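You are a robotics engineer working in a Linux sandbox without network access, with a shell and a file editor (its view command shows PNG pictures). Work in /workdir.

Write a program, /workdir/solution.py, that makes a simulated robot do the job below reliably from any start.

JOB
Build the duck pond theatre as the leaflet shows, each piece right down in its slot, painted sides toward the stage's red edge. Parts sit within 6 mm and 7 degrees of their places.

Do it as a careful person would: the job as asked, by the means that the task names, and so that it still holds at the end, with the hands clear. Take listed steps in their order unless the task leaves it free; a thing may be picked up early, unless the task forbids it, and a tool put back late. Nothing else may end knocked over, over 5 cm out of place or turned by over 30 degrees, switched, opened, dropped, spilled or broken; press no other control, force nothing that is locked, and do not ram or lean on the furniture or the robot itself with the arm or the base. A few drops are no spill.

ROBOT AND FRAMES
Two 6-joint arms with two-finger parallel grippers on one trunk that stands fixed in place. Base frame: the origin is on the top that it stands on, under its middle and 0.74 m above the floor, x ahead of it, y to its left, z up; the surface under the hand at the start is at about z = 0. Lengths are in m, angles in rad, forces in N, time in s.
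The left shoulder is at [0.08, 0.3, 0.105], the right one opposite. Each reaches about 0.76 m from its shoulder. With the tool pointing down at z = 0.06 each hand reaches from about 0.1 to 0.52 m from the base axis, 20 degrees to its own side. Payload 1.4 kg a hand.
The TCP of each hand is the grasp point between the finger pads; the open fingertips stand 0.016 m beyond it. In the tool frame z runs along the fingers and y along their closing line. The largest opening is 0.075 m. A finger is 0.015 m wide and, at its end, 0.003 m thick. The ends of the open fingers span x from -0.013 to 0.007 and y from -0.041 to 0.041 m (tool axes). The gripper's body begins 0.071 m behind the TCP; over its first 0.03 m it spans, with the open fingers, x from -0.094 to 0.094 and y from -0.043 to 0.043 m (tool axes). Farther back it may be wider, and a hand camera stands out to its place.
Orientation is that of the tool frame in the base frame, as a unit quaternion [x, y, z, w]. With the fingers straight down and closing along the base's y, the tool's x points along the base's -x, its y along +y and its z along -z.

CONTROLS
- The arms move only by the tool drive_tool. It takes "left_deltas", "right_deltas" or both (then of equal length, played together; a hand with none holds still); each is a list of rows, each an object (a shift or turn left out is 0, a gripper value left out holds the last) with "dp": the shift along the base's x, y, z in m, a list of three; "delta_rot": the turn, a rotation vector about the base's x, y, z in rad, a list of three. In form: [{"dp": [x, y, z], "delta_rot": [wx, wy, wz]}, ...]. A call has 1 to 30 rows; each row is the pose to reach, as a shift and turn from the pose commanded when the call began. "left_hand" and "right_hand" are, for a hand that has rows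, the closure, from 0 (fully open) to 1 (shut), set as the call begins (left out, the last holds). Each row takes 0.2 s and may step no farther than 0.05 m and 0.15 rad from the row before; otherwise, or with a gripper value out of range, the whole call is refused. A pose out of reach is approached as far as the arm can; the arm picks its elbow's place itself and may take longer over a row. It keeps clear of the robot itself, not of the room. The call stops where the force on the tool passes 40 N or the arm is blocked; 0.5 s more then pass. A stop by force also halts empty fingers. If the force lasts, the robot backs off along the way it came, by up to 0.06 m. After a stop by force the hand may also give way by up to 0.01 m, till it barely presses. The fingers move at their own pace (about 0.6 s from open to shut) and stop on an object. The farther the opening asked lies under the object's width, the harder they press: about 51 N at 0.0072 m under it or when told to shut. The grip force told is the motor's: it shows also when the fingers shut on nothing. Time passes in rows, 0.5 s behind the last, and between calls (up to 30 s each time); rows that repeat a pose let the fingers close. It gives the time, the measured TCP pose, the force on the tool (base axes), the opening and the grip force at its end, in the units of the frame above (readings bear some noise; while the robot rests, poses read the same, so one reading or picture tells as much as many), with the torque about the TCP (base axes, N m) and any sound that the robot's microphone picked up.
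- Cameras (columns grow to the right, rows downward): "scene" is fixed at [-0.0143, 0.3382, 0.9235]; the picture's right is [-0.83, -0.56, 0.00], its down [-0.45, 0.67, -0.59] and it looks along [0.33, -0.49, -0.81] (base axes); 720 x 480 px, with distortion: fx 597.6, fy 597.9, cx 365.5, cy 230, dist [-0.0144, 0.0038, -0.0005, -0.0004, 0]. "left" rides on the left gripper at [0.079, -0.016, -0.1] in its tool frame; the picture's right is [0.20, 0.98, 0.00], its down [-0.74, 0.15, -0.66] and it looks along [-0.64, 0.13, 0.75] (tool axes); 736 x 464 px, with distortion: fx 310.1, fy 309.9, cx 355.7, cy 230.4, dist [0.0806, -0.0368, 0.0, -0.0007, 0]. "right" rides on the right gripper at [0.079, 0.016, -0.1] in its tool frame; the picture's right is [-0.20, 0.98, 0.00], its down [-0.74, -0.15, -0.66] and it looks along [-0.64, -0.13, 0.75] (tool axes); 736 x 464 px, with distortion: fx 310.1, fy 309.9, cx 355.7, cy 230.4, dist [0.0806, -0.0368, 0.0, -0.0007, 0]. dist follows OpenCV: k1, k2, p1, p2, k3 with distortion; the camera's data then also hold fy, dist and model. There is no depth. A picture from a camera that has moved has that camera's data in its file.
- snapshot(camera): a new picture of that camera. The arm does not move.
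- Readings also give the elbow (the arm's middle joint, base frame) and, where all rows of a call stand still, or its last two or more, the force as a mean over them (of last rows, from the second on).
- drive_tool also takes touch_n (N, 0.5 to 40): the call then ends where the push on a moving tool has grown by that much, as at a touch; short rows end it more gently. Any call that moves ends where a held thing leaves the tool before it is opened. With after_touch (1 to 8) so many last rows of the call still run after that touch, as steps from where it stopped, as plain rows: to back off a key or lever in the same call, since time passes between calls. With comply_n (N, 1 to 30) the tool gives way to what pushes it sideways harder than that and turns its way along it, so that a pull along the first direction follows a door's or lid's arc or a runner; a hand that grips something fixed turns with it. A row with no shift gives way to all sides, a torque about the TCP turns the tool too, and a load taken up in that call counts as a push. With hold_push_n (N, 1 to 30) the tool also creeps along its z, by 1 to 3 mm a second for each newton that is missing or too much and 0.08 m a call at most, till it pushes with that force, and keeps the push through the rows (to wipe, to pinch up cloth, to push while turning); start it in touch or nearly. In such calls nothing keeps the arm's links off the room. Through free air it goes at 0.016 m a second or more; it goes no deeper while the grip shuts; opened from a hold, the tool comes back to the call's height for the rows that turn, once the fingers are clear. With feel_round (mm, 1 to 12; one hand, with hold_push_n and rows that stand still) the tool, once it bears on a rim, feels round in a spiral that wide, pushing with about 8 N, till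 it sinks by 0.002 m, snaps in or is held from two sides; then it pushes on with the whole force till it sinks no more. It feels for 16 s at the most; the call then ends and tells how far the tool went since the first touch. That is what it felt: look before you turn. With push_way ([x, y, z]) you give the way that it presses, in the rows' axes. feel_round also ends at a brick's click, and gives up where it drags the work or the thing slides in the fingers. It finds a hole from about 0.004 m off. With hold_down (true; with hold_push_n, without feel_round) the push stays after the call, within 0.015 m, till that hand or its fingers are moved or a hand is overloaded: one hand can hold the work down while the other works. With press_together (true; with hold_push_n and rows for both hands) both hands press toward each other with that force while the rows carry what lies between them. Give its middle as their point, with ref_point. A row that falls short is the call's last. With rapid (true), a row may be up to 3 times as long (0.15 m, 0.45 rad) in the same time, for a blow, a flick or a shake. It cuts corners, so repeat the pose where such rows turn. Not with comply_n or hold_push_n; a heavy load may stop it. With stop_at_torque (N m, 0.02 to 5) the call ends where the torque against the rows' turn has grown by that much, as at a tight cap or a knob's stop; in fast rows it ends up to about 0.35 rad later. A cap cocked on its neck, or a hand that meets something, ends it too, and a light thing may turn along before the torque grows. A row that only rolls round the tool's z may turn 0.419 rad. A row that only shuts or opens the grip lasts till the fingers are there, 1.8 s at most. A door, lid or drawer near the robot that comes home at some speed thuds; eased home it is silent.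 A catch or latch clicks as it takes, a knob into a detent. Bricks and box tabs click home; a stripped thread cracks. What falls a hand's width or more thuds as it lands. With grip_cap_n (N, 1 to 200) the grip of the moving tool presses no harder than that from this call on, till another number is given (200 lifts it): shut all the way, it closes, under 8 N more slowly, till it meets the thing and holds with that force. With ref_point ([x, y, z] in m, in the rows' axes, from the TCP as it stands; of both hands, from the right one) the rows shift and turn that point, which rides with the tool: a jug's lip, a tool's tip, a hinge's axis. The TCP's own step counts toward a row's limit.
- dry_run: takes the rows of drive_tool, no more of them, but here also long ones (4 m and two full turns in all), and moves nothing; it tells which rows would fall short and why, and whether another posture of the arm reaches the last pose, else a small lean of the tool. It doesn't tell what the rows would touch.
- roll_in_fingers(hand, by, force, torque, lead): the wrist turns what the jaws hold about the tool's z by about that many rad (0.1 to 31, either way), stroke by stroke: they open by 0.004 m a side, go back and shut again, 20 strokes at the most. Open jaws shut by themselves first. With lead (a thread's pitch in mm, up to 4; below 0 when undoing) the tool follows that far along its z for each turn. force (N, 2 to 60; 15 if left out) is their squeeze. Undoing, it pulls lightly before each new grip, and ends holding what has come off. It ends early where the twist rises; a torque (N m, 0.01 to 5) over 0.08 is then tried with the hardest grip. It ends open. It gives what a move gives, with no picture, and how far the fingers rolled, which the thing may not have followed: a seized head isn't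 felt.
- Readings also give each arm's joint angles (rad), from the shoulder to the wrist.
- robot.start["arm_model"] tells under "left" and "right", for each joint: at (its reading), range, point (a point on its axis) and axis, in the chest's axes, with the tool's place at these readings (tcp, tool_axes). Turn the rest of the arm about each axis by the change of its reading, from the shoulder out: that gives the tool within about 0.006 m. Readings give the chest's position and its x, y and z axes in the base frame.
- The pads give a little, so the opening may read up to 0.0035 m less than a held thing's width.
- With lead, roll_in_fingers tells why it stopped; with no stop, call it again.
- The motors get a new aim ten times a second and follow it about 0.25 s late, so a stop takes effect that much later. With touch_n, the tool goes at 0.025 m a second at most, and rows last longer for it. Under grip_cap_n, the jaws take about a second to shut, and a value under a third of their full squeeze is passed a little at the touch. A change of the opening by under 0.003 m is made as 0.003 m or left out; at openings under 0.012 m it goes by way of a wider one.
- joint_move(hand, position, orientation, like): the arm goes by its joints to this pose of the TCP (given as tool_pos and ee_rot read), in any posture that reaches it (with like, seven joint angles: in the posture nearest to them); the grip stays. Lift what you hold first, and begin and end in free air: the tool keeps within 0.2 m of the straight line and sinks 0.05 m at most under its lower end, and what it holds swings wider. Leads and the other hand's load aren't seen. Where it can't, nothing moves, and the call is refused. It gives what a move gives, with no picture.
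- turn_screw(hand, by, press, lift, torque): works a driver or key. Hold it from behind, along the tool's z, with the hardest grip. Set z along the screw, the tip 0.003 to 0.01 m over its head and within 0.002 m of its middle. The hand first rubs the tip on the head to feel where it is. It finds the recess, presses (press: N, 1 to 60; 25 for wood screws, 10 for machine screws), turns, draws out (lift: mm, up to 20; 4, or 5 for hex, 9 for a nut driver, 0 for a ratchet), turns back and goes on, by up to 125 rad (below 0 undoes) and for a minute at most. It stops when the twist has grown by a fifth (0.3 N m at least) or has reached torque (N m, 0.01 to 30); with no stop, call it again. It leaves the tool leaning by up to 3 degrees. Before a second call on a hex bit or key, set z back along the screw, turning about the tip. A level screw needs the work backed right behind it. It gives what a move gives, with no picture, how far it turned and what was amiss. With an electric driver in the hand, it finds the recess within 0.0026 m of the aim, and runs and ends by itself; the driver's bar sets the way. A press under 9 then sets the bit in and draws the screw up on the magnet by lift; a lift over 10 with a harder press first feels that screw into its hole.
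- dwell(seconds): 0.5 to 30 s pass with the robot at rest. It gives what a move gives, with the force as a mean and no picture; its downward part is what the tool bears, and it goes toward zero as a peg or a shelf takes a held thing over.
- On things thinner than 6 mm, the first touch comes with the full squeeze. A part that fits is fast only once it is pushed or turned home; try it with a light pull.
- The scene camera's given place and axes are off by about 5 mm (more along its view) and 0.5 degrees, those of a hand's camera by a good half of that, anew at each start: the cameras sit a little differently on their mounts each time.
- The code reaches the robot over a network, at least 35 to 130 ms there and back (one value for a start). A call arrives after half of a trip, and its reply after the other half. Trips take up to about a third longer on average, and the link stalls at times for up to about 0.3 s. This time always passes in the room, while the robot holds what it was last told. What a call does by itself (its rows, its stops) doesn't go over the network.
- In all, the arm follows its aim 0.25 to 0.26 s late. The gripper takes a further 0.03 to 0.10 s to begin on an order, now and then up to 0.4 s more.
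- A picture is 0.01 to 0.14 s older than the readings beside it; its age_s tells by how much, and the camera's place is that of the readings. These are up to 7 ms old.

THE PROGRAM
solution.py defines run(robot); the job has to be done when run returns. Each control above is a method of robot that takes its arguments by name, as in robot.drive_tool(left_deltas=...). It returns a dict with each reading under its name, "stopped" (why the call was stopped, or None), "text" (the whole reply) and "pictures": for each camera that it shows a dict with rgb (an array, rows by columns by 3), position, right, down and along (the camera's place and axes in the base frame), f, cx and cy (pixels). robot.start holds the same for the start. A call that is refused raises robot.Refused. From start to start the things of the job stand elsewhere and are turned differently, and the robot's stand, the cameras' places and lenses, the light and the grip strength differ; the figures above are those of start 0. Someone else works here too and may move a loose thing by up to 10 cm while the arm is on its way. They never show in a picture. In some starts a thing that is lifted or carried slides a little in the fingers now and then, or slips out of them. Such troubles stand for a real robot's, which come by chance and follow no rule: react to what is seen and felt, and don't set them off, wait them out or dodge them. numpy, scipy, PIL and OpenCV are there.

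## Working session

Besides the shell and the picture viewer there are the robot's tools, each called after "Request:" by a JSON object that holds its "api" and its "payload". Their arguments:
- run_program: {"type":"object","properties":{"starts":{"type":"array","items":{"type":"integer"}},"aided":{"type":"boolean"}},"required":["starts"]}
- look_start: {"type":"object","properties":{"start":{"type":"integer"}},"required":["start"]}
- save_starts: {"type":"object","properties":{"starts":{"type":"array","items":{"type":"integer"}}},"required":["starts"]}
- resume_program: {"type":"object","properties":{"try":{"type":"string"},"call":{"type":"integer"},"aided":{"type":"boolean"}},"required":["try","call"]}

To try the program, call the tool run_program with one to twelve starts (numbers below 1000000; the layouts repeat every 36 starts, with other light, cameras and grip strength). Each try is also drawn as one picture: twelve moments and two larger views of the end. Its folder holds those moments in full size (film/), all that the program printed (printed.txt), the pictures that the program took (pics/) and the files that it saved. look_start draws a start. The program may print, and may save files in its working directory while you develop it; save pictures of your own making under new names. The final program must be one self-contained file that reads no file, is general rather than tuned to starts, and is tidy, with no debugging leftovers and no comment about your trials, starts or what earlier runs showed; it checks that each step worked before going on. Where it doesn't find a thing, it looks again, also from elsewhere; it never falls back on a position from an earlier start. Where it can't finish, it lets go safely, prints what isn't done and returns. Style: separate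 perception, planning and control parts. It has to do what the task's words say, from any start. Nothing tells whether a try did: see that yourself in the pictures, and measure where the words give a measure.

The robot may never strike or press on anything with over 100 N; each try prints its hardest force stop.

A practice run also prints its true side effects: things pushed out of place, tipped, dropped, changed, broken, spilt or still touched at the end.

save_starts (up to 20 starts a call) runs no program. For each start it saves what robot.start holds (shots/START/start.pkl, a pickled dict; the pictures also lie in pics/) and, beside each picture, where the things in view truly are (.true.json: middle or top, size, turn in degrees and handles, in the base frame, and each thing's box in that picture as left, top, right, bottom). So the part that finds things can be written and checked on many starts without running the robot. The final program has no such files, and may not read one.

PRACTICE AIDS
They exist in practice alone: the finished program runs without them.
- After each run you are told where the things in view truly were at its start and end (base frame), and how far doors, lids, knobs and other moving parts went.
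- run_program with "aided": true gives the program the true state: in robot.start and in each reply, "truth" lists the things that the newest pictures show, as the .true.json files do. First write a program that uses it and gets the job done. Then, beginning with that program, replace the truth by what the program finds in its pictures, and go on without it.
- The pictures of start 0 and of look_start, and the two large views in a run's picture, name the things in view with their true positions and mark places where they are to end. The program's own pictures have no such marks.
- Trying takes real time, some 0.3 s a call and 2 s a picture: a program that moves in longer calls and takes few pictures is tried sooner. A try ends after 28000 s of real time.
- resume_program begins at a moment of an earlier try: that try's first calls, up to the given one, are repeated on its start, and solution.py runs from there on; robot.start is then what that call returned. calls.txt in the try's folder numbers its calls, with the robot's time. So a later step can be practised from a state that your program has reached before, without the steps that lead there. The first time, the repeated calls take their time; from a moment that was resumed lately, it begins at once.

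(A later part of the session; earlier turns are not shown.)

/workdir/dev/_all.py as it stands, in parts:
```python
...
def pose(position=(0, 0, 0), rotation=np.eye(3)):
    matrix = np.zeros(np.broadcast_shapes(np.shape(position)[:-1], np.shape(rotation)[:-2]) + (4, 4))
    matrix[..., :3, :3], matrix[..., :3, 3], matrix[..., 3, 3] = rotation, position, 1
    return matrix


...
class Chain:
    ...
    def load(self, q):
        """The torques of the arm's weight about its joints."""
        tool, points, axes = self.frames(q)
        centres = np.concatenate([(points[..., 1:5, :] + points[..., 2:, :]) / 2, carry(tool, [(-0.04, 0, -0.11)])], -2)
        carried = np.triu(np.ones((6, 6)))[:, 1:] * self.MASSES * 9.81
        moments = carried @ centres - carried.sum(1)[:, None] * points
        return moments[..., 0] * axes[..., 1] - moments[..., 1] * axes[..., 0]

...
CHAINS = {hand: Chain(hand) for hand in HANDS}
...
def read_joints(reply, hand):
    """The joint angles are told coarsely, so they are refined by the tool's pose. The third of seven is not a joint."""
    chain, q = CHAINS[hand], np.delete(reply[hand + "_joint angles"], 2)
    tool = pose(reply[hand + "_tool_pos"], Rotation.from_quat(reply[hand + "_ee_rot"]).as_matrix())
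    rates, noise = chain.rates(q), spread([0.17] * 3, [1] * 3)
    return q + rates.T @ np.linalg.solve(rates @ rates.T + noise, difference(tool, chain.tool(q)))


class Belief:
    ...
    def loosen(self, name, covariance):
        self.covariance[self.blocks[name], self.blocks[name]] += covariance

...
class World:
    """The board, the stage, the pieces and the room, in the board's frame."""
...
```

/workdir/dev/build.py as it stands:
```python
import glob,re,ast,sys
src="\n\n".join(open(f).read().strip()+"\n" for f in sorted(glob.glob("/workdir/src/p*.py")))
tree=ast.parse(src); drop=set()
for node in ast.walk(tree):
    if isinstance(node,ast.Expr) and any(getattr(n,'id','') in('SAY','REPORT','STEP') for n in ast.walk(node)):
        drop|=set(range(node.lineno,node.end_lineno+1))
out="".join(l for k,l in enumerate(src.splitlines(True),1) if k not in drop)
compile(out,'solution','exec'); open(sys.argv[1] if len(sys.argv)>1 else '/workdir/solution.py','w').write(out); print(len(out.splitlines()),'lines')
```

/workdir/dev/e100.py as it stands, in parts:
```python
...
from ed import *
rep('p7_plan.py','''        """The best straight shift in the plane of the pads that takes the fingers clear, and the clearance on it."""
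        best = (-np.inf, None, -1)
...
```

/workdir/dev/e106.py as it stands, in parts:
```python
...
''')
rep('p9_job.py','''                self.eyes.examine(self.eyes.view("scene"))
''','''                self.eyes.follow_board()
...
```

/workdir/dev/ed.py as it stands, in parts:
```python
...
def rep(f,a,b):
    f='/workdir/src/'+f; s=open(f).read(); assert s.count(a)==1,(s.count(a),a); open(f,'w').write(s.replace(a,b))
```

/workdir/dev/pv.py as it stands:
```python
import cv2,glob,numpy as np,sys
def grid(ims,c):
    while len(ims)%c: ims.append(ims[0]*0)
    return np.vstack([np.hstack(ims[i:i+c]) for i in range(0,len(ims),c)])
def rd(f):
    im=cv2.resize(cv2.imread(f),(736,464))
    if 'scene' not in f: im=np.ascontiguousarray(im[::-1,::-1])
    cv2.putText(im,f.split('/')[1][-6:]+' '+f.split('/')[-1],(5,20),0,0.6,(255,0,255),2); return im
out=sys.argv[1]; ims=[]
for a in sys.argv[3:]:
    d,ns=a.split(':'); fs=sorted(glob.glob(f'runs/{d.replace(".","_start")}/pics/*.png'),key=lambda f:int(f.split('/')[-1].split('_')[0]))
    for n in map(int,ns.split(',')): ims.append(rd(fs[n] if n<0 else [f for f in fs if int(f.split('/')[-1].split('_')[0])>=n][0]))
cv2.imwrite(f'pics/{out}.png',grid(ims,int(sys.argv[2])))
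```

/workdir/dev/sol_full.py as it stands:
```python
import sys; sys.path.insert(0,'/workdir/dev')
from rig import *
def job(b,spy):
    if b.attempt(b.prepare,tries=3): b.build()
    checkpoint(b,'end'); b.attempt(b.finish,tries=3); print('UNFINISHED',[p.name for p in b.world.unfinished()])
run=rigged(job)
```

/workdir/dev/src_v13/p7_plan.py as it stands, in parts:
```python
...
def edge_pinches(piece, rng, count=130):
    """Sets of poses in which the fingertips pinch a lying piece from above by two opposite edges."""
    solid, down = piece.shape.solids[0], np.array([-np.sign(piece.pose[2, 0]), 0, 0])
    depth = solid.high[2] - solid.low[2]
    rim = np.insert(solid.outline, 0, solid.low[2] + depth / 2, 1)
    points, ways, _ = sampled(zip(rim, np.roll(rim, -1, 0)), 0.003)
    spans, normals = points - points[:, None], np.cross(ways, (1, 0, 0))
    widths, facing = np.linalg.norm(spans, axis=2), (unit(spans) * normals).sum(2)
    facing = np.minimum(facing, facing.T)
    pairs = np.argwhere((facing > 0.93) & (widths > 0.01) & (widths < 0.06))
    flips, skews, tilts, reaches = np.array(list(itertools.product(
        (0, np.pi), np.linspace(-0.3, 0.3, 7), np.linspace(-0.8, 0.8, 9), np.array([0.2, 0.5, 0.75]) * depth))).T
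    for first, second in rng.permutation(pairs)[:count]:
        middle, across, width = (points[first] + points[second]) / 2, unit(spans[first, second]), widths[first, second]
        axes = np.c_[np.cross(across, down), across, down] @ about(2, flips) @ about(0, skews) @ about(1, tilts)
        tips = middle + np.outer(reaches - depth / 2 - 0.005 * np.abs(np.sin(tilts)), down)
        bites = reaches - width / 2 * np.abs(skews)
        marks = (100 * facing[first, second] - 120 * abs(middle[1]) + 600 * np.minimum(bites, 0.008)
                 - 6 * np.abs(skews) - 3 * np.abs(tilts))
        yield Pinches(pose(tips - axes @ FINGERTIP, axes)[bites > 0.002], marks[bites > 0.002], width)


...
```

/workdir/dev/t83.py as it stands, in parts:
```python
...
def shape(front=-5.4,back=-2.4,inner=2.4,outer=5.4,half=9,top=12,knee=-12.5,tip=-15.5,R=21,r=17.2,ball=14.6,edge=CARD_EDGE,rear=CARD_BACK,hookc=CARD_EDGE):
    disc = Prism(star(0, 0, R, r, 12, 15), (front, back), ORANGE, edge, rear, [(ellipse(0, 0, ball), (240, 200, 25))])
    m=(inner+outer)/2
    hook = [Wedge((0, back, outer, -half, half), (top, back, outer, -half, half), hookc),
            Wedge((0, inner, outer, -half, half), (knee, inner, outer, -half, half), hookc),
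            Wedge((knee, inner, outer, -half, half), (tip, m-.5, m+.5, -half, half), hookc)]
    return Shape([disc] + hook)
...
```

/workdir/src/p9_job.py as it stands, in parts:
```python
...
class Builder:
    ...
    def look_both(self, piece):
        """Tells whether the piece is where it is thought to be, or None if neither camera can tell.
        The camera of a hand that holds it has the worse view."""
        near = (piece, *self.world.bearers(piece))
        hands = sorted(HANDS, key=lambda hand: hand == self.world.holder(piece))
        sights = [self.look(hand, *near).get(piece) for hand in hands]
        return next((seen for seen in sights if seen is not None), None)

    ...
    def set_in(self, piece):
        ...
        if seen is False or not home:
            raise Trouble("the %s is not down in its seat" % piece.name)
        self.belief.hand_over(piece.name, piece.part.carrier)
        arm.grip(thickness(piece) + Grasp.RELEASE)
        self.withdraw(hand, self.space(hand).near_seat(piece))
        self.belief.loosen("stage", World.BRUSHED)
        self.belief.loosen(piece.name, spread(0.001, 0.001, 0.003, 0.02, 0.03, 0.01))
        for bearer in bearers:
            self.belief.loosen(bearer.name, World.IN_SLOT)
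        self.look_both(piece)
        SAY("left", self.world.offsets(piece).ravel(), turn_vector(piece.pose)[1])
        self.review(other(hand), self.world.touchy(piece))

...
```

```bash
cd /workdir; python3 - <<'E'
import sys; sys.path.insert(0,'dev')
from ed import *
rep('p9_job.py','''            self.belief.loosen(bearer.name, World.IN_SLOT)
        self.look_both(piece)''','''            self.belief.loosen(bearer.name, World.TIPPED if piece.part.hangs else World.IN_SLOT)
        self.look_both(piece)''')
rep('p7_plan.py','''    solid, down = piece.shape.solids[0], np.array([-np.sign(piece.pose[2, 0]), 0, 0])
''','''    if abs(piece.pose[2, 0]) < 0.3:
        return
    solid, down = piece.shape.solids[0], np.array([-np.sign(piece.pose[2, 0]), 0, 0])
''')
E
cat > dev/t115.py <<'E'
import sys; sys.path.insert(0,'/workdir/dev')
import lib,rig
from lib import *
np.set_printoptions(linewidth=200,suppress=True,precision=1)
d=rig.load(36,990028); L=d['log']; prev=None; cmd={v['n']:v['commands']['left'] for v in d['views']}
for i,(name,kw,r) in enumerate(L):
    n=i+1
    if name=='snapshot' or not 44<n<112 or 'left_deltas' not in kw: continue
    q=read_joints(r,'left')
    if prev is not None: print(n,len(kw['left_deltas']),'moved',(q-prev)*1000,'cmd-read',(cmd[n+1]-q)*1000 if n+1 in cmd else '',np.round(q,2) if n<50 else '')
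    prev=q
print(CHAINS['left'].LOW,CHAINS['left'].HIGH,np.round(q,2).tolist(),CHAINS['left'].load(q).round(2).tolist())
E
python3 dev/t115.py
```

```text
48 5 moved [ -1.  -20.2  47.4 -43.7  -1.1  -0.1] cmd-read [ -7.5 -34.9  18.1 -31.8   0.4 -14. ] [ 0.9  0.7  0.9  0.8  1.1 -0.4]
50 13 moved [ -0.5   2.9 -19.7   6.    1.   -4.7] cmd-read [ 0.  -4.9  6.4 -8.3 -1.7 -0.9] 
52 13 moved [ 2.1 -1.9  9.9 -0.9  0.9 -0.4] cmd-read [ -0.9  -0.1 -11.9  -1.4  -1.6   0.4] 
54 13 moved [ 3.  -2.4 14.3 -7.8 -1.7 -1.1] cmd-read [ -1.5   0.4 -19.9   5.5   1.   -3.6] 
56 13 moved [-3.1  1.1 -6.5  1.2 -0.5  0.1] cmd-read [-1.4 -3.1 -7.  -3.5 -0.2 -0.1] 
58 13 moved [-1.4  0.2  0.4  5.8  0.1 -0.5] cmd-read [ -1.4  -2.2 -10.8  -8.1  -0.8   0.5] 
60 13 moved [ 2.5 -0.3  2.3 -0.9  0.  -4.1] cmd-read [ -2.5  -1.7 -20.3  -1.4  -0.7  -3. ] 
62 13 moved [-0.4 -0.4 -4.7  6.1  6.5  0.1] cmd-read [  0.4  -1.6 -16.7  -8.4  -4.   -0.1] 
64 5 moved [-1.2  6.1 -2.1  1.4  0.5 -1.8] cmd-read  
65 5 moved [ -3.6 -17.2  32.  -29.5  -0.4  11.1] cmd-read  
66 6 moved [  1.3   7.8 -26.   33.3   0.6  -0.7] cmd-read  
67 13 moved [  1.5  -3.7   6.9 -19.8  -8.2   0.9] cmd-read [ -1.5   1.7 -20.5  -2.7  -5.1  -0.9] 
74 13 moved [ 0.8 -0.2 -0.2 -0.2  0.2 -5.9] cmd-read [ -1.1  -2.1 -17.5  -2.9  -0.8  -2.3] 
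76 13 moved [  0.4   0.6 -25.4   8.    0.   -1.6] cmd-read [ -0.4  -2.6   6.1 -10.3  -0.7  -3.6] 
78 16 moved [-1.3 10.6  4.5  5.4  1.   0.1] cmd-read [ 1.3 -5.1 -8.7 -7.7 -1.7 -0.1] 
80 13 moved [ 1.2 -0.3 -8.5  7.8 -1.3 -0.4] cmd-read [ -0.   -1.7  -7.2 -10.1   0.6   0.4] 
82 16 moved [  1.1  26.  -37.2  13.8   1.9   0.4] cmd-read [ -1.1 -21.   18.9 -16.1  -2.6  -0.4] 
84 16 moved [-1.5  3.7  3.8  9.4  1.8  2.2] cmd-read [  1.5 -16.1  -3.7 -11.7  -2.5  -0.1] 
86 16 moved [ 1.7  3.   1.4 -4.2  3.8 -0.8] cmd-read [ -0.5 -15.2 -17.3   1.9  -4.5   0.8] 
88 16 moved [  1.7 -11.8  -3.3  15.3   0.7  -0.1] cmd-read [ -1.1  -8.9  -9.1 -17.6  -1.4   0.1] 
90 5 moved [ 1.   8.3 -0.5  0.2  5.9 -0.2] cmd-read  
91 5 moved [ -6.2 -39.6  75.6 -62.5  -5.4   0.9] cmd-read  
92 6 moved [  2.    6.7 -30.4  36.5   1.2  -0.9] cmd-read  
93 13 moved [  3.3  -2.3  13.1 -24.3   0.7   7.7] cmd-read [ -0.2   0.3 -15.1  -1.4  -1.4  -3.4] 
96 13 moved [  0.3   0.2 -16.1   8.4  -0.5  -6.9] cmd-read [ -0.3  -2.2  -2.3 -10.7  -0.2  -1.6] 
98 16 moved [ -0.    7.  -19.4   5.7   0.5  -0. ] cmd-read [ 0.  -7.7  6.8 -8.  -1.2  0. ] 
100 16 moved [ 0.8 16.4 -0.   9.6  0.2  4.5] cmd-read [ -0.8 -18.1  -1.4 -11.9  -0.9  -4.5] 
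102 13 moved [ -1.    1.9 -15.3   6.5  -1.1  -7. ] cmd-read [ 1.  -3.9  0.1 -8.8  0.4 -0.4] 
104 13 moved [-0.4 -1.3  7.2 -1.6  0.3  3.6] cmd-read [  0.4  -0.7 -13.2  -0.7  -1.   -2.2] 
106 13 moved [ 1.2  1.2 -1.9  3.1  3.1  0. ] cmd-read [ -1.2  -3.2 -11.9  -5.4  -3.8  -0. ] 
108 13 moved [-0.1 -0.1 -1.   4.5 -6.3 -8.3] cmd-read [  0.1  -1.9 -16.   -6.8  -1.5  -0.8] 
110 16 moved [ -1.9  -2.6 -13.6  -1.5  -2.3  -0.2] cmd-read [  1.9  -3.1 -10.6  -0.8   1.6   0.2] 
[-2.6 -1.5  0.  -1.5  0.  -2.1] [3.  2.1 3.1 1.5 3.1 2.1] [0.93, 0.74, 0.83, 0.8, 1.08, -0.45] [-0.0, 10.77, 5.7, 0.9, 0.12, 0.0]
```

```bash
cd /workdir; for r in 029 030 031 032 034 036; do cat runs/${r}_start*/full.txt 2>/dev/null; done | grep -A3 "\] notch" | grep "\] plunged" | awk '{print $NF}' | sort | uniq -c; for r in 029 030 031 032 034 036; do cat runs/${r}_start*/full.txt 2>/dev/null; done | grep "A step failed" | sort | uniq -c | sort -rn; cat runs/033_start*/printed.txt runs/035_start*/printed.txt | grep "A step" | sort | uniq -c | sort -rn; cp dev/sol_full.py solution.py; timeout 400 python3 dev/fake.py 0 2>&1 | tail -8; python3 dev/build.py; python3 dev/unused.py solution.py; awk 'length>120' solution.py; diff dev/final_035.py solution.py
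```

```text
     28 0
      1 1
      3 A step failed: the right arm stopped: out of reach
      3 A step failed: the hill is not where it was
      1 A step failed: the sun is not where it was
      1 A step failed: the sky does not go in
      1 A step failed: the right reed is not where it was
      1 A step failed: the right pillar is not where it was
      1 A step failed: the right pillar has slipped out of the right hand
      1 A step failed: the right arm stopped: stopped in row 7 (right hand): the held thing left the tool; the commanded pose is now the measured one
      1 A step failed: no free path for the right arm
     19 A step failed: the second duckling is not to be found
     19 A step failed: no way to grasp the sun
      5 A step failed: the right pillar is not where it was
      4 A step failed: the hill is not where it was
      4 A step failed: no way to grasp the second duckling
      3 A step failed: no way to grasp the short wave
      1 A step failed: the second duckling is not where it was
      1 A step failed: the mother duck is not where it was
      1 A step failed: the arch is not where it was
      1 A step failed: no way for the fingers to the hill
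UNFINISHED []
calls 512 real 122 in calls 1 cpu 122 MB 201
rows 4192
2904 lines
unused def run 2898
1328a1329,1336
>     def doubt_lean(self, piece):
>         """Forgets how a built-in piece and its bearers lean. One that hangs can only lie flat on its bearer."""
>         for each in (*self.bearers(piece), piece):
>             self.belief.renew(each.name, self.TIPPED)
>         if piece.part.hangs:
>             flat = pose(self.belief[piece.name][:3, 3] * (0, 1, 1))
>             self.belief.reset(piece.name, self.IN_SLOT, flat, piece.part.carrier)
> 
1871a1880,1881
>     if abs(piece.pose[2, 0]) < 0.3:
>         return
2418c2428
<             self.belief.renew(piece.name, World.IN_SLOT if piece.part.hangs else World.TIPPED)
---
>             self.world.doubt_lean(piece)
2425c2435,2436
<         """Surveys a built-in piece closely from both sides; it is lost if it should show and does not."""
---
>         """Surveys a built-in piece closely from both sides; it is lost if it should show and does not.
>         One picture may mislead, so a piece that seems out of its seat is sought anew."""
2427a2439,2440
>         if not piece.lost and not self.world.is_seated(piece):
>             self.locate(piece)
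2768c2781
<             self.belief.loosen(bearer.name, World.IN_SLOT)
---
>             self.belief.loosen(bearer.name, World.TIPPED if piece.part.hangs else World.IN_SLOT)
2852c2865,2866
<             self.review(hand, list(filter(self.world.is_built_in, self.world.pieces.values())))
---
>             if pieces := list(filter(self.world.is_built_in, self.world.pieces.values())):
>                 self.review(hand, pieces)
2855c2869
<         """Lays the piece down if it is held, to be found and taken anew; else looks for the whole kit again."""
---
>         """Lays the piece down if it is held, to be found and taken anew; else looks at the whole kit again."""
2860c2874,2875
<         return self.prepare()
---
>         self.prepare()
>         return self.inspect()
```

```bash
cd /workdir; cp solution.py dev/final_037.py; ls runs | grep -c 9180
```

```text
0
```

Request:
{"api": "run_program", "payload": {"starts": [918010,918028,918007,918002,918006,918008,918009,918013,918021,918025,918030,918035]}}

```text
start 918010: the program ran to its end; ended at 1712 s after 711 calls; force stops 0; side effects: none; picture: runs/037_start918010/film.png
truly, at the start (base frame, m): sky flat middle [0.509, 0.157, 0.088], turned -90.0 degrees; hill flat middle [0.509, -0.377, 0.056], turned -90.0 degrees; apple tree middle [0.439, 0.212, 0.073], turned -90.0 degrees; cherry tree middle [0.439, 0.102, 0.073], turned -90.0 degrees; long wave strip middle [0.439, -0.377, 0.032], turned -90.0 degrees; mother duck middle [0.369, 0.211, 0.046], turned -90.0 degrees; duckling middle [0.369, 0.096, 0.034], turned -90.0 degrees; duckling middle [0.369, -0.314, 0.034], turned -90.0 degrees; short wave strip middle [0.304, 0.157, 0.026], turned -90.0 degrees; reed clump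 middle [0.369, -0.385, 0.046], turned -90.0 degrees; card sun middle [0.246, 0.157, 0.059], turned -90.0 degrees; curtain pillar middle [0.304, -0.332, 0.087], turned -90.0 degrees; curtain pillar middle [0.304, -0.422, 0.087], turned -90.0 degrees; star arch middle [0.554, -0.284, 0.01], turned 90.0 degrees; theatre board middle [0.374, -0.11, 0.03], turned -90.0 degrees; theatre stage middle [0.326, -0.11, 0.019], turned -90.0 degrees
truly, at the end (base frame, m): sky flat middle [0.409, -0.109, 0.093], turned -90.0 degrees; hill flat middle [0.381, -0.11, 0.061], turned -90.0 degrees; apple tree middle [0.353, -0.044, 0.078], turned -90.0 degrees; cherry tree middle [0.353, -0.176, 0.078], turned -90.0 degrees; long wave strip middle [0.325, -0.11, 0.037], turned -90.0 degrees; mother duck middle [0.297, -0.066, 0.051], turned -90.0 degrees; duckling middle [0.297, -0.125, 0.039], turned -90.0 degrees; duckling middle [0.297, -0.169, 0.039], turned -90.0 degrees; short wave strip middle [0.269, -0.11, 0.031], turned -90.0 degrees; reed clump middle [0.269, -0.033, 0.051], turned -91.0 degrees; reed clump middle [0.269, -0.187, 0.051], turned -89.0 degrees; card sun middle [0.408, -0.161, 0.161], turned -90.0 degrees; curtain pillar middle [0.243, -0.002, 0.092], turned -90.0 degrees; star arch middle [0.243, -0.11, 0.177], turned -90.0 degrees
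A step failed: the arch is not where it was
The theatre is built.

start 918028: the program ran to its end; ended at 1588 s after 647 calls; force stops 0; side effects: none; picture: runs/037_start918028/film.png
truly, at the start (base frame, m): sky flat middle [0.459, 0.057, 0.088], turned -90.0 degrees; hill flat middle [0.459, -0.477, 0.056], turned -90.0 degrees; apple tree middle [0.389, 0.112, 0.073], turned -90.0 degrees; cherry tree middle [0.389, 0.002, 0.073], turned -90.0 degrees; long wave strip middle [0.389, -0.477, 0.032], turned -90.0 degrees; mother duck middle [0.319, 0.111, 0.046], turned -90.0 degrees; duckling middle [0.319, -0.004, 0.034], turned -90.0 degrees; duckling middle [0.319, -0.414, 0.034], turned -90.0 degrees; short wave strip middle [0.254, 0.057, 0.026], turned -90.0 degrees; reed clump middle [0.319, -0.485, 0.046], turned -90.0 degrees; reed clump middle [0.319, -0.55, 0.046], turned -90.0 degrees; card sun middle [0.196, 0.057, 0.059], turned -90.0 degrees; curtain pillar middle [0.254, -0.432, 0.087], turned -90.0 degrees; curtain pillar middle [0.254, -0.522, 0.087], turned -90.0 degrees; star arch middle [0.439, -0.21, 0.029], turned -90.0 degrees; theatre stage middle [0.277, -0.21, 0.019], turned -90.0 degrees
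truly, at the end (base frame, m): sky flat middle [0.359, -0.211, 0.093], turned -90.0 degrees; hill flat middle [0.331, -0.209, 0.061], turned -90.0 degrees; apple tree middle [0.303, -0.144, 0.078], turned -90.0 degrees; cherry tree middle [0.303, -0.277, 0.078], turned -90.0 degrees; long wave strip middle [0.275, -0.21, 0.037], turned -90.0 degrees; mother duck middle [0.247, -0.166, 0.051], turned -90.0 degrees; duckling middle [0.247, -0.225, 0.039], turned -90.0 degrees; duckling middle [0.247, -0.269, 0.039], turned -89.0 degrees; short wave strip middle [0.219, -0.21, 0.031], turned -90.0 degrees; reed clump middle [0.219, -0.134, 0.051], turned -90.0 degrees; reed clump middle [0.219, -0.286, 0.051], turned -90.0 degrees; card sun middle [0.359, -0.262, 0.161], turned -90.0 degrees; curtain pillar middle [0.193, -0.102, 0.092], turned -90.0 degrees; curtain pillar middle [0.193, -0.319, 0.092], turned -90.0 degrees; star arch middle [0.193, -0.21, 0.177], turned -90.0 degrees; theatre stage middle [0.277, -0.21, 0.019], turned -90.0 degrees
A step failed: the right pillar is not where it was
A step failed: the right pillar is not where it was
The theatre is built.

start 918007: the program ran to its end; ended at 1477 s after 604 calls; force stops 0; side effects: none; picture: runs/037_start918007/film.png
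truly, at the start (base frame, m): sky flat middle [0.459, 0.057, 0.088], turned -90.0 degrees; hill flat middle [0.459, -0.477, 0.056], turned -90.0 degrees; apple tree middle [0.389, 0.112, 0.073], turned -90.0 degrees; cherry tree middle [0.389, 0.002, 0.073], turned -90.0 degrees; long wave strip middle [0.389, -0.477, 0.032], turned -90.0 degrees; mother duck middle [0.319, 0.111, 0.046], turned -90.0 degrees; duckling middle [0.319, -0.004, 0.034], turned -90.0 degrees; duckling middle [0.319, -0.414, 0.034], turned -90.0 degrees; short wave strip middle [0.254, 0.057, 0.026], turned -90.0 degrees; reed clump middle [0.319, -0.485, 0.046], turned -90.0 degrees; reed clump middle [0.319, -0.55, 0.046], turned -90.0 degrees; card sun middle [0.196, 0.057, 0.059], turned -90.0 degrees; curtain pillar middle [0.254, -0.432, 0.087], turned -90.0 degrees; curtain pillar middle [0.254, -0.522, 0.087], turned -90.0 degrees; star arch middle [0.439, -0.21, 0.029], turned -90.0 degrees; theatre stage middle [0.277, -0.21, 0.019], turned -90.0 degrees
truly, at the end (base frame, m): sky flat middle [0.359, -0.21, 0.093], turned -90.0 degrees; hill flat middle [0.331, -0.21, 0.061], turned -90.0 degrees; apple tree middle [0.303, -0.145, 0.078], turned -90.0 degrees; cherry tree middle [0.306, -0.277, 0.078], turned -90.0 degrees; long wave strip middle [0.275, -0.211, 0.037], turned -90.0 degrees; mother duck middle [0.247, -0.166, 0.051], turned -90.0 degrees; duckling middle [0.247, -0.225, 0.039], turned -90.0 degrees; duckling middle [0.247, -0.269, 0.039], turned -90.0 degrees; short wave strip middle [0.219, -0.209, 0.031], turned -90.0 degrees; reed clump middle [0.219, -0.135, 0.051], turned -90.0 degrees; reed clump middle [0.219, -0.285, 0.051], turned -90.0 degrees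; card sun middle [0.359, -0.262, 0.161], turned -90.0 degrees; curtain pillar middle [0.193, -0.103, 0.092], turned -90.0 degrees; curtain pillar middle [0.193, -0.319, 0.092], turned -90.0 degrees; star arch middle [0.193, -0.211, 0.177], turned -90.0 degrees; theatre stage middle [0.276, -0.21, 0.019], turned -90.0 degrees
The theatre is built.

start 918002: the program ran to its end; ended at 1602 s after 674 calls; force stops 0; side effects: none; picture: runs/037_start918002/film.png
truly, at the start (base frame, m): sky flat middle [0.459, 0.107, 0.088], turned -90.0 degrees; hill flat middle [0.459, -0.427, 0.056], turned -90.0 degrees; apple tree middle [0.389, 0.162, 0.073], turned -90.0 degrees; cherry tree middle [0.389, 0.052, 0.073], turned -90.0 degrees; long wave strip middle [0.389, -0.427, 0.032], turned -90.0 degrees; mother duck middle [0.319, 0.161, 0.046], turned -90.0 degrees; duckling middle [0.319, 0.046, 0.034], turned -90.0 degrees; duckling middle [0.319, -0.364, 0.034], turned -90.0 degrees; short wave strip middle [0.254, 0.107, 0.026], turned -90.0 degrees; reed clump middle [0.319, -0.435, 0.046], turned -90.0 degrees; reed clump middle [0.319, -0.5, 0.046], turned -90.0 degrees; card sun middle [0.196, 0.107, 0.059], turned -90.0 degrees; curtain pillar middle [0.254, -0.382, 0.087], turned -90.0 degrees; curtain pillar middle [0.254, -0.472, 0.087], turned -90.0 degrees; star arch middle [0.439, -0.16, 0.029], turned -90.0 degrees; theatre stage middle [0.277, -0.16, 0.019], turned -90.0 degrees
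truly, at the end (base frame, m): sky flat middle [0.359, -0.161, 0.093], turned -90.0 degrees; hill flat middle [0.331, -0.16, 0.061], turned -90.0 degrees; apple tree middle [0.306, -0.093, 0.078], turned -90.0 degrees; cherry tree middle [0.303, -0.226, 0.078], turned -89.0 degrees; long wave strip middle [0.275, -0.159, 0.037], turned -90.0 degrees; mother duck middle [0.247, -0.117, 0.051], turned -90.0 degrees; duckling middle [0.248, -0.175, 0.039], turned -90.0 degrees; duckling middle [0.248, -0.219, 0.039], turned -90.0 degrees; short wave strip middle [0.219, -0.16, 0.031], turned -90.0 degrees; reed clump middle [0.219, -0.084, 0.051], turned -91.0 degrees; reed clump middle [0.219, -0.236, 0.051], turned -90.0 degrees; card sun middle [0.358, -0.213, 0.161], turned -90.0 degrees; curtain pillar middle [0.193, -0.052, 0.092], turned -90.0 degrees; curtain pillar middle [0.193, -0.268, 0.092], turned -89.0 degrees; star arch middle [0.193, -0.161, 0.177], turned -90.0 degrees
The theatre is built.

start 918006: the program ran to its end; ended at 1487 s after 633 calls; force stops 0; side effects: none; picture: runs/037_start918006/film.png
truly, at the start (base frame, m): sky flat middle [0.505, 0.157, 0.088], turned -90.0 degrees; hill flat middle [0.509, -0.377, 0.056], turned -90.0 degrees; apple tree middle [0.439, 0.212, 0.073], turned -90.0 degrees; cherry tree middle [0.439, 0.102, 0.073], turned -90.0 degrees; long wave strip middle [0.439, -0.377, 0.032], turned -90.0 degrees; mother duck middle [0.369, 0.211, 0.046], turned -90.0 degrees; duckling middle [0.369, 0.096, 0.034], turned -90.0 degrees; duckling middle [0.369, -0.314, 0.034], turned -90.0 degrees; short wave strip middle [0.304, 0.157, 0.026], turned -90.0 degrees; reed clump middle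 [0.369, -0.385, 0.046], turned -90.0 degrees; reed clump middle [0.369, -0.45, 0.046], turned -90.0 degrees; card sun middle [0.246, 0.157, 0.059], turned -90.0 degrees; curtain pillar middle [0.304, -0.332, 0.087], turned -90.0 degrees; curtain pillar middle [0.304, -0.422, 0.087], turned -90.0 degrees; star arch middle [0.548, -0.073, 0.02], turned 91.0 degrees; theatre board middle [0.374, -0.11, 0.03], turned -90.0 degrees
truly, at the end (base frame, m): sky flat middle [0.409, -0.11, 0.093], turned -90.0 degrees; hill flat middle [0.381, -0.11, 0.061], turned -90.0 degrees; apple tree middle [0.353, -0.045, 0.078], turned -90.0 degrees; cherry tree middle [0.353, -0.176, 0.078], turned -90.0 degrees; long wave strip middle [0.325, -0.11, 0.037], turned -90.0 degrees; mother duck middle [0.297, -0.066, 0.051], turned -90.0 degrees; duckling middle [0.297, -0.125, 0.039], turned -90.0 degrees; duckling middle [0.297, -0.169, 0.039], turned -90.0 degrees; short wave strip middle [0.269, -0.111, 0.031], turned -90.0 degrees; reed clump middle [0.269, -0.035, 0.051], turned -90.0 degrees; reed clump middle [0.269, -0.187, 0.051], turned -90.0 degrees; card sun middle [0.409, -0.162, 0.161], turned -90.0 degrees; curtain pillar middle [0.243, -0.002, 0.092], turned -90.0 degrees; curtain pillar middle [0.243, -0.219, 0.092], turned -90.0 degrees; star arch middle [0.243, -0.11, 0.177], turned -90.0 degrees
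A step failed: the arch is not where it was
The theatre is built.

start 918008: the program ran to its end; ended at 1485 s after 646 calls; force stops 0; side effects: none; picture: runs/037_start918008/film.png
truly, at the start (base frame, m): sky flat middle [0.509, 0.107, 0.088], turned -90.0 degrees; hill flat middle [0.509, -0.427, 0.056], turned -90.0 degrees; apple tree middle [0.439, 0.162, 0.073], turned -90.0 degrees; cherry tree middle [0.439, 0.052, 0.073], turned -90.0 degrees; long wave strip middle [0.439, -0.427, 0.032], turned -90.0 degrees; mother duck middle [0.369, 0.161, 0.046], turned -90.0 degrees; duckling middle [0.369, 0.046, 0.034], turned -90.0 degrees; duckling middle [0.369, -0.364, 0.034], turned -90.0 degrees; short wave strip middle [0.304, 0.107, 0.026], turned -90.0 degrees; reed clump middle [0.369, -0.435, 0.046], turned -90.0 degrees; reed clump middle [0.369, -0.5, 0.046], turned -90.0 degrees; card sun middle [0.246, 0.107, 0.059], turned -90.0 degrees; curtain pillar middle [0.304, -0.382, 0.087], turned -90.0 degrees; curtain pillar middle [0.304, -0.472, 0.087], turned -90.0 degrees; star arch middle [0.489, -0.16, 0.029], turned -90.0 degrees; theatre stage middle [0.327, -0.16, 0.019], turned -90.0 degrees
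truly, at the end (base frame, m): sky flat middle [0.409, -0.16, 0.093], turned -90.0 degrees; hill flat middle [0.381, -0.161, 0.061], turned -90.0 degrees; apple tree middle [0.353, -0.094, 0.078], turned -90.0 degrees; cherry tree middle [0.353, -0.226, 0.078], turned -89.0 degrees; long wave strip middle [0.325, -0.16, 0.037], turned -90.0 degrees; mother duck middle [0.297, -0.116, 0.051], turned -91.0 degrees; duckling middle [0.297, -0.175, 0.039], turned -89.0 degrees; duckling middle [0.297, -0.219, 0.039], turned -90.0 degrees; short wave strip middle [0.269, -0.16, 0.031], turned -90.0 degrees; reed clump middle [0.269, -0.083, 0.051], turned -92.0 degrees; reed clump middle [0.269, -0.235, 0.051], turned -90.0 degrees; card sun middle [0.409, -0.213, 0.161], turned -90.0 degrees; curtain pillar middle [0.243, -0.052, 0.092], turned -90.0 degrees; curtain pillar middle [0.243, -0.269, 0.092], turned -89.0 degrees; star arch middle [0.243, -0.16, 0.177], turned -90.0 degrees
The theatre is built.

start 918009: the program ran to its end; ended at 1454 s after 629 calls; force stops 0; side effects: none; picture: runs/037_start918009/film.png
truly, at the start (base frame, m): sky flat middle [0.459, 0.207, 0.088], turned -90.0 degrees; hill flat middle [0.459, -0.327, 0.056], turned -90.0 degrees; apple tree middle [0.389, 0.262, 0.073], turned -90.0 degrees; cherry tree middle [0.389, 0.152, 0.073], turned -90.0 degrees; long wave strip middle [0.389, -0.327, 0.032], turned -90.0 degrees; mother duck middle [0.319, 0.261, 0.046], turned -90.0 degrees; duckling middle [0.319, 0.146, 0.034], turned -90.0 degrees; duckling middle [0.319, -0.264, 0.034], turned -90.0 degrees; short wave strip middle [0.254, 0.207, 0.026], turned -90.0 degrees; reed clump middle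 [0.319, -0.335, 0.046], turned -90.0 degrees; reed clump middle [0.319, -0.4, 0.046], turned -90.0 degrees; card sun middle [0.196, 0.207, 0.059], turned -90.0 degrees; curtain pillar middle [0.254, -0.281, 0.087], turned -90.0 degrees; curtain pillar middle [0.254, -0.372, 0.087], turned -90.0 degrees; star arch middle [0.439, -0.06, 0.029], turned -90.0 degrees; theatre board middle [0.324, -0.06, 0.03], turned -90.0 degrees
truly, at the end (base frame, m): sky flat middle [0.359, -0.06, 0.093], turned -90.0 degrees; hill flat middle [0.331, -0.06, 0.061], turned -90.0 degrees; apple tree middle [0.303, 0.006, 0.078], turned -90.0 degrees; cherry tree middle [0.303, -0.126, 0.078], turned -90.0 degrees; long wave strip middle [0.275, -0.06, 0.037], turned -90.0 degrees; mother duck middle [0.247, -0.016, 0.051], turned -90.0 degrees; duckling middle [0.247, -0.075, 0.039], turned -90.0 degrees; duckling middle [0.248, -0.119, 0.039], turned -90.0 degrees; reed clump middle [0.219, 0.015, 0.051], turned -90.0 degrees; reed clump middle [0.219, -0.135, 0.051], turned -91.0 degrees; card sun middle [0.359, -0.113, 0.161], turned -90.0 degrees; curtain pillar middle [0.193, 0.048, 0.092], turned -90.0 degrees; curtain pillar middle [0.193, -0.169, 0.092], turned -89.0 degrees; star arch middle [0.193, -0.06, 0.177], turned -90.0 degrees
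A step failed: the short wave has moved in the fingers
The theatre is built.

start 918013: the program ran to its end; ended at 1386 s after 597 calls; force stops 0; side effects: none; picture: runs/037_start918013/film.png
truly, at the start (base frame, m): sky flat middle [0.459, 0.107, 0.088], turned -90.0 degrees; hill flat middle [0.459, -0.427, 0.056], turned -90.0 degrees; apple tree middle [0.389, 0.162, 0.073], turned -90.0 degrees; cherry tree middle [0.389, 0.052, 0.073], turned -90.0 degrees; long wave strip middle [0.389, -0.427, 0.032], turned -90.0 degrees; mother duck middle [0.319, 0.161, 0.046], turned -90.0 degrees; duckling middle [0.319, 0.046, 0.034], turned -90.0 degrees; duckling middle [0.319, -0.364, 0.034], turned -90.0 degrees; short wave strip middle [0.254, 0.107, 0.026], turned -90.0 degrees; reed clump middle [0.319, -0.435, 0.046], turned -90.0 degrees; reed clump middle [0.319, -0.5, 0.046], turned -90.0 degrees; card sun middle [0.196, 0.107, 0.059], turned -90.0 degrees; curtain pillar middle [0.254, -0.382, 0.087], turned -90.0 degrees; curtain pillar middle [0.254, -0.472, 0.087], turned -90.0 degrees; star arch middle [0.439, -0.16, 0.029], turned -90.0 degrees
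truly, at the end (base frame, m): sky flat middle [0.359, -0.161, 0.093], turned -90.0 degrees; hill flat middle [0.331, -0.16, 0.061], turned -90.0 degrees; apple tree middle [0.306, -0.094, 0.078], turned -90.0 degrees; cherry tree middle [0.303, -0.226, 0.078], turned -89.0 degrees; long wave strip middle [0.275, -0.16, 0.037], turned -90.0 degrees; mother duck middle [0.247, -0.117, 0.051], turned -90.0 degrees; duckling middle [0.247, -0.175, 0.039], turned -91.0 degrees; duckling middle [0.247, -0.219, 0.039], turned -90.0 degrees; short wave strip middle [0.219, -0.16, 0.031], turned -90.0 degrees; reed clump middle [0.219, -0.083, 0.051], turned -90.0 degrees; card sun middle [0.358, -0.213, 0.161], turned -90.0 degrees; curtain pillar middle [0.193, -0.053, 0.092], turned -89.0 degrees; curtain pillar middle [0.193, -0.269, 0.092], turned -90.0 degrees; star arch middle [0.193, -0.161, 0.177], turned -90.0 degrees; cam toy leaflet middle [0.604, 0.76, 0.253], turned -90.0 degrees
The theatre is built.

start 918021: the program ran to its end; ended at 1483 s after 630 calls; force stops 0; side effects: none; picture: runs/037_start918021/film.png
truly, at the start (base frame, m): sky flat middle [0.509, 0.107, 0.088], turned -90.0 degrees; hill flat middle [0.509, -0.427, 0.056], turned -90.0 degrees; apple tree middle [0.439, 0.162, 0.073], turned -90.0 degrees; cherry tree middle [0.439, 0.052, 0.073], turned -90.0 degrees; long wave strip middle [0.439, -0.427, 0.032], turned -90.0 degrees; mother duck middle [0.369, 0.161, 0.046], turned -90.0 degrees; duckling middle [0.369, 0.046, 0.034], turned -90.0 degrees; duckling middle [0.369, -0.364, 0.034], turned -90.0 degrees; short wave strip middle [0.304, 0.107, 0.026], turned -90.0 degrees; reed clump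 middle [0.369, -0.435, 0.046], turned -90.0 degrees; reed clump middle [0.369, -0.5, 0.046], turned -90.0 degrees; card sun middle [0.246, 0.107, 0.059], turned -90.0 degrees; curtain pillar middle [0.304, -0.382, 0.087], turned -90.0 degrees; curtain pillar middle [0.304, -0.472, 0.087], turned -90.0 degrees; star arch middle [0.489, -0.16, 0.029], turned -90.0 degrees; theatre stage middle [0.327, -0.16, 0.019], turned -90.0 degrees
truly, at the end (base frame, m): sky flat middle [0.409, -0.16, 0.093], turned -90.0 degrees; hill flat middle [0.381, -0.16, 0.061], turned -90.0 degrees; apple tree middle [0.353, -0.094, 0.078], turned -90.0 degrees; cherry tree middle [0.353, -0.227, 0.078], turned -90.0 degrees; long wave strip middle [0.325, -0.16, 0.037], turned -90.0 degrees; mother duck middle [0.297, -0.116, 0.051], turned -90.0 degrees; duckling middle [0.297, -0.175, 0.039], turned -90.0 degrees; duckling middle [0.297, -0.219, 0.039], turned -90.0 degrees; short wave strip middle [0.269, -0.16, 0.031], turned -90.0 degrees; reed clump middle [0.269, -0.084, 0.051], turned -92.0 degrees; card sun middle [0.408, -0.212, 0.161], turned -90.0 degrees; curtain pillar middle [0.243, -0.052, 0.092], turned -90.0 degrees; curtain pillar middle [0.243, -0.269, 0.092], turned -90.0 degrees; star arch middle [0.243, -0.161, 0.177], turned -90.0 degrees
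The theatre is built.

start 918025: the program ran to its end; ended at 1414 s after 598 calls; force stops 0; side effects: none; picture: runs/037_start918025/film.png
truly, at the start (base frame, m): sky flat middle [0.509, 0.157, 0.088], turned -90.0 degrees; hill flat middle [0.509, -0.377, 0.056], turned -90.0 degrees; apple tree middle [0.439, 0.212, 0.073], turned -90.0 degrees; cherry tree middle [0.439, 0.102, 0.073], turned -90.0 degrees; long wave strip middle [0.439, -0.377, 0.032], turned -90.0 degrees; mother duck middle [0.369, 0.211, 0.046], turned -90.0 degrees; duckling middle [0.369, 0.096, 0.034], turned -90.0 degrees; duckling middle [0.369, -0.314, 0.034], turned -90.0 degrees; short wave strip middle [0.304, 0.157, 0.026], turned -90.0 degrees; reed clump middle [0.369, -0.385, 0.046], turned -90.0 degrees; reed clump middle [0.369, -0.45, 0.046], turned -90.0 degrees; card sun middle [0.246, 0.157, 0.059], turned -90.0 degrees; curtain pillar middle [0.304, -0.332, 0.087], turned -90.0 degrees; curtain pillar middle [0.304, -0.422, 0.087], turned -90.0 degrees; star arch middle [0.489, -0.11, 0.029], turned -90.0 degrees; theatre board middle [0.374, -0.11, 0.03], turned -90.0 degrees
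truly, at the end (base frame, m): sky flat middle [0.409, -0.111, 0.093], turned -90.0 degrees; hill flat middle [0.381, -0.11, 0.061], turned -90.0 degrees; apple tree middle [0.353, -0.045, 0.078], turned -90.0 degrees; cherry tree middle [0.353, -0.176, 0.078], turned -90.0 degrees; long wave strip middle [0.325, -0.11, 0.037], turned -90.0 degrees; mother duck middle [0.297, -0.066, 0.051], turned -90.0 degrees; duckling middle [0.297, -0.125, 0.039], turned -90.0 degrees; duckling middle [0.297, -0.169, 0.039], turned -90.0 degrees; short wave strip middle [0.269, -0.11, 0.031], turned -90.0 degrees; reed clump middle [0.269, -0.034, 0.051], turned -90.0 degrees; card sun middle [0.409, -0.162, 0.161], turned -90.0 degrees; curtain pillar middle [0.243, -0.002, 0.092], turned -90.0 degrees; curtain pillar middle [0.243, -0.219, 0.092], turned -90.0 degrees; star arch middle [0.243, -0.111, 0.177], turned -90.0 degrees
The theatre is built.

start 918030: the program ran to its end; ended at 1491 s after 647 calls; force stops 0; side effects: none; picture: runs/037_start918030/film.png
truly, at the start (base frame, m): sky flat middle [0.459, 0.107, 0.088], turned -90.0 degrees; hill flat middle [0.459, -0.427, 0.056], turned -90.0 degrees; apple tree middle [0.389, 0.162, 0.073], turned -90.0 degrees; cherry tree middle [0.389, 0.052, 0.073], turned -90.0 degrees; long wave strip middle [0.389, -0.427, 0.032], turned -90.0 degrees; mother duck middle [0.319, 0.161, 0.046], turned -90.0 degrees; duckling middle [0.319, 0.046, 0.034], turned -90.0 degrees; duckling middle [0.319, -0.364, 0.034], turned -90.0 degrees; short wave strip middle [0.254, 0.107, 0.026], turned -90.0 degrees; reed clump middle [0.319, -0.435, 0.046], turned -90.0 degrees; reed clump middle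 [0.319, -0.5, 0.046], turned -90.0 degrees; card sun middle [0.196, 0.107, 0.059], turned -90.0 degrees; curtain pillar middle [0.254, -0.382, 0.087], turned -90.0 degrees; curtain pillar middle [0.254, -0.472, 0.087], turned -90.0 degrees; star arch middle [0.439, -0.16, 0.029], turned -90.0 degrees
truly, at the end (base frame, m): sky flat middle [0.359, -0.161, 0.093], turned -90.0 degrees; hill flat middle [0.331, -0.16, 0.061], turned -90.0 degrees; apple tree middle [0.303, -0.094, 0.078], turned -90.0 degrees; cherry tree middle [0.303, -0.226, 0.078], turned -90.0 degrees; long wave strip middle [0.275, -0.16, 0.037], turned -90.0 degrees; mother duck middle [0.247, -0.116, 0.051], turned -90.0 degrees; duckling middle [0.247, -0.175, 0.039], turned -90.0 degrees; duckling middle [0.247, -0.219, 0.039], turned -90.0 degrees; short wave strip middle [0.219, -0.16, 0.031], turned -90.0 degrees; reed clump middle [0.219, -0.084, 0.051], turned -93.0 degrees; reed clump middle [0.219, -0.236, 0.051], turned -90.0 degrees; card sun middle [0.359, -0.212, 0.161], turned -90.0 degrees; curtain pillar middle [0.193, -0.052, 0.092], turned -90.0 degrees; curtain pillar middle [0.193, -0.268, 0.092], turned -90.0 degrees; star arch middle [0.193, -0.16, 0.177], turned -90.0 degrees
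A step failed: the right pillar is not where it was
A step failed: the right pillar is not where it was
The theatre is built.

start 918035: the program ran to its end; ended at 1466 s after 618 calls; force stops 0; side effects: none; picture: runs/037_start918035/film.png
truly, at the start (base frame, m): sky flat middle [0.459, 0.107, 0.088], turned -90.0 degrees; hill flat middle [0.459, -0.427, 0.056], turned -90.0 degrees; apple tree middle [0.389, 0.162, 0.073], turned -90.0 degrees; cherry tree middle [0.389, 0.052, 0.073], turned -90.0 degrees; long wave strip middle [0.389, -0.427, 0.032], turned -90.0 degrees; mother duck middle [0.319, 0.161, 0.046], turned -90.0 degrees; duckling middle [0.319, 0.046, 0.034], turned -90.0 degrees; duckling middle [0.319, -0.364, 0.034], turned -90.0 degrees; short wave strip middle [0.254, 0.107, 0.026], turned -90.0 degrees; reed clump middle [0.319, -0.435, 0.046], turned -90.0 degrees; reed clump middle [0.319, -0.5, 0.046], turned -90.0 degrees; card sun middle [0.196, 0.107, 0.059], turned -90.0 degrees; curtain pillar middle [0.254, -0.382, 0.087], turned -90.0 degrees; curtain pillar middle [0.254, -0.472, 0.087], turned -90.0 degrees; star arch middle [0.439, -0.16, 0.029], turned -90.0 degrees
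truly, at the end (base frame, m): sky flat middle [0.359, -0.16, 0.093], turned -90.0 degrees; hill flat middle [0.331, -0.16, 0.061], turned -90.0 degrees; apple tree middle [0.306, -0.094, 0.078], turned -90.0 degrees; cherry tree middle [0.303, -0.226, 0.078], turned -89.0 degrees; long wave strip middle [0.275, -0.16, 0.037], turned -90.0 degrees; mother duck middle [0.247, -0.116, 0.051], turned -90.0 degrees; duckling middle [0.247, -0.175, 0.039], turned -90.0 degrees; duckling middle [0.247, -0.219, 0.039], turned -90.0 degrees; short wave strip middle [0.219, -0.16, 0.031], turned -90.0 degrees; reed clump middle [0.219, -0.084, 0.051], turned -90.0 degrees; reed clump middle [0.219, -0.236, 0.051], turned -90.0 degrees; card sun middle [0.359, -0.212, 0.161], turned -90.0 degrees; curtain pillar middle [0.193, -0.053, 0.092], turned -90.0 degrees; curtain pillar middle [0.193, -0.269, 0.092], turned -89.0 degrees; star arch middle [0.193, -0.16, 0.177], turned -90.0 degrees
The theatre is built.
```

```bash
cd /workdir; python3 dev/pv.py a 4 037.918010:-2,-1 037.918009:-2,-1 037.918013:-2,-1 037.918021:-2,-1 037.918025:-2,-1 035.990005:-2,-1; ls runs/037_start918009/film
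```

```text
00_0s.png
01_28s.png
02_105s.png
03_162s.png
04_240s.png
05_357s.png
06_448s.png
07_629s.png
08_870s.png
09_1083s.png
10_1267s.png
11_1454s.png
```

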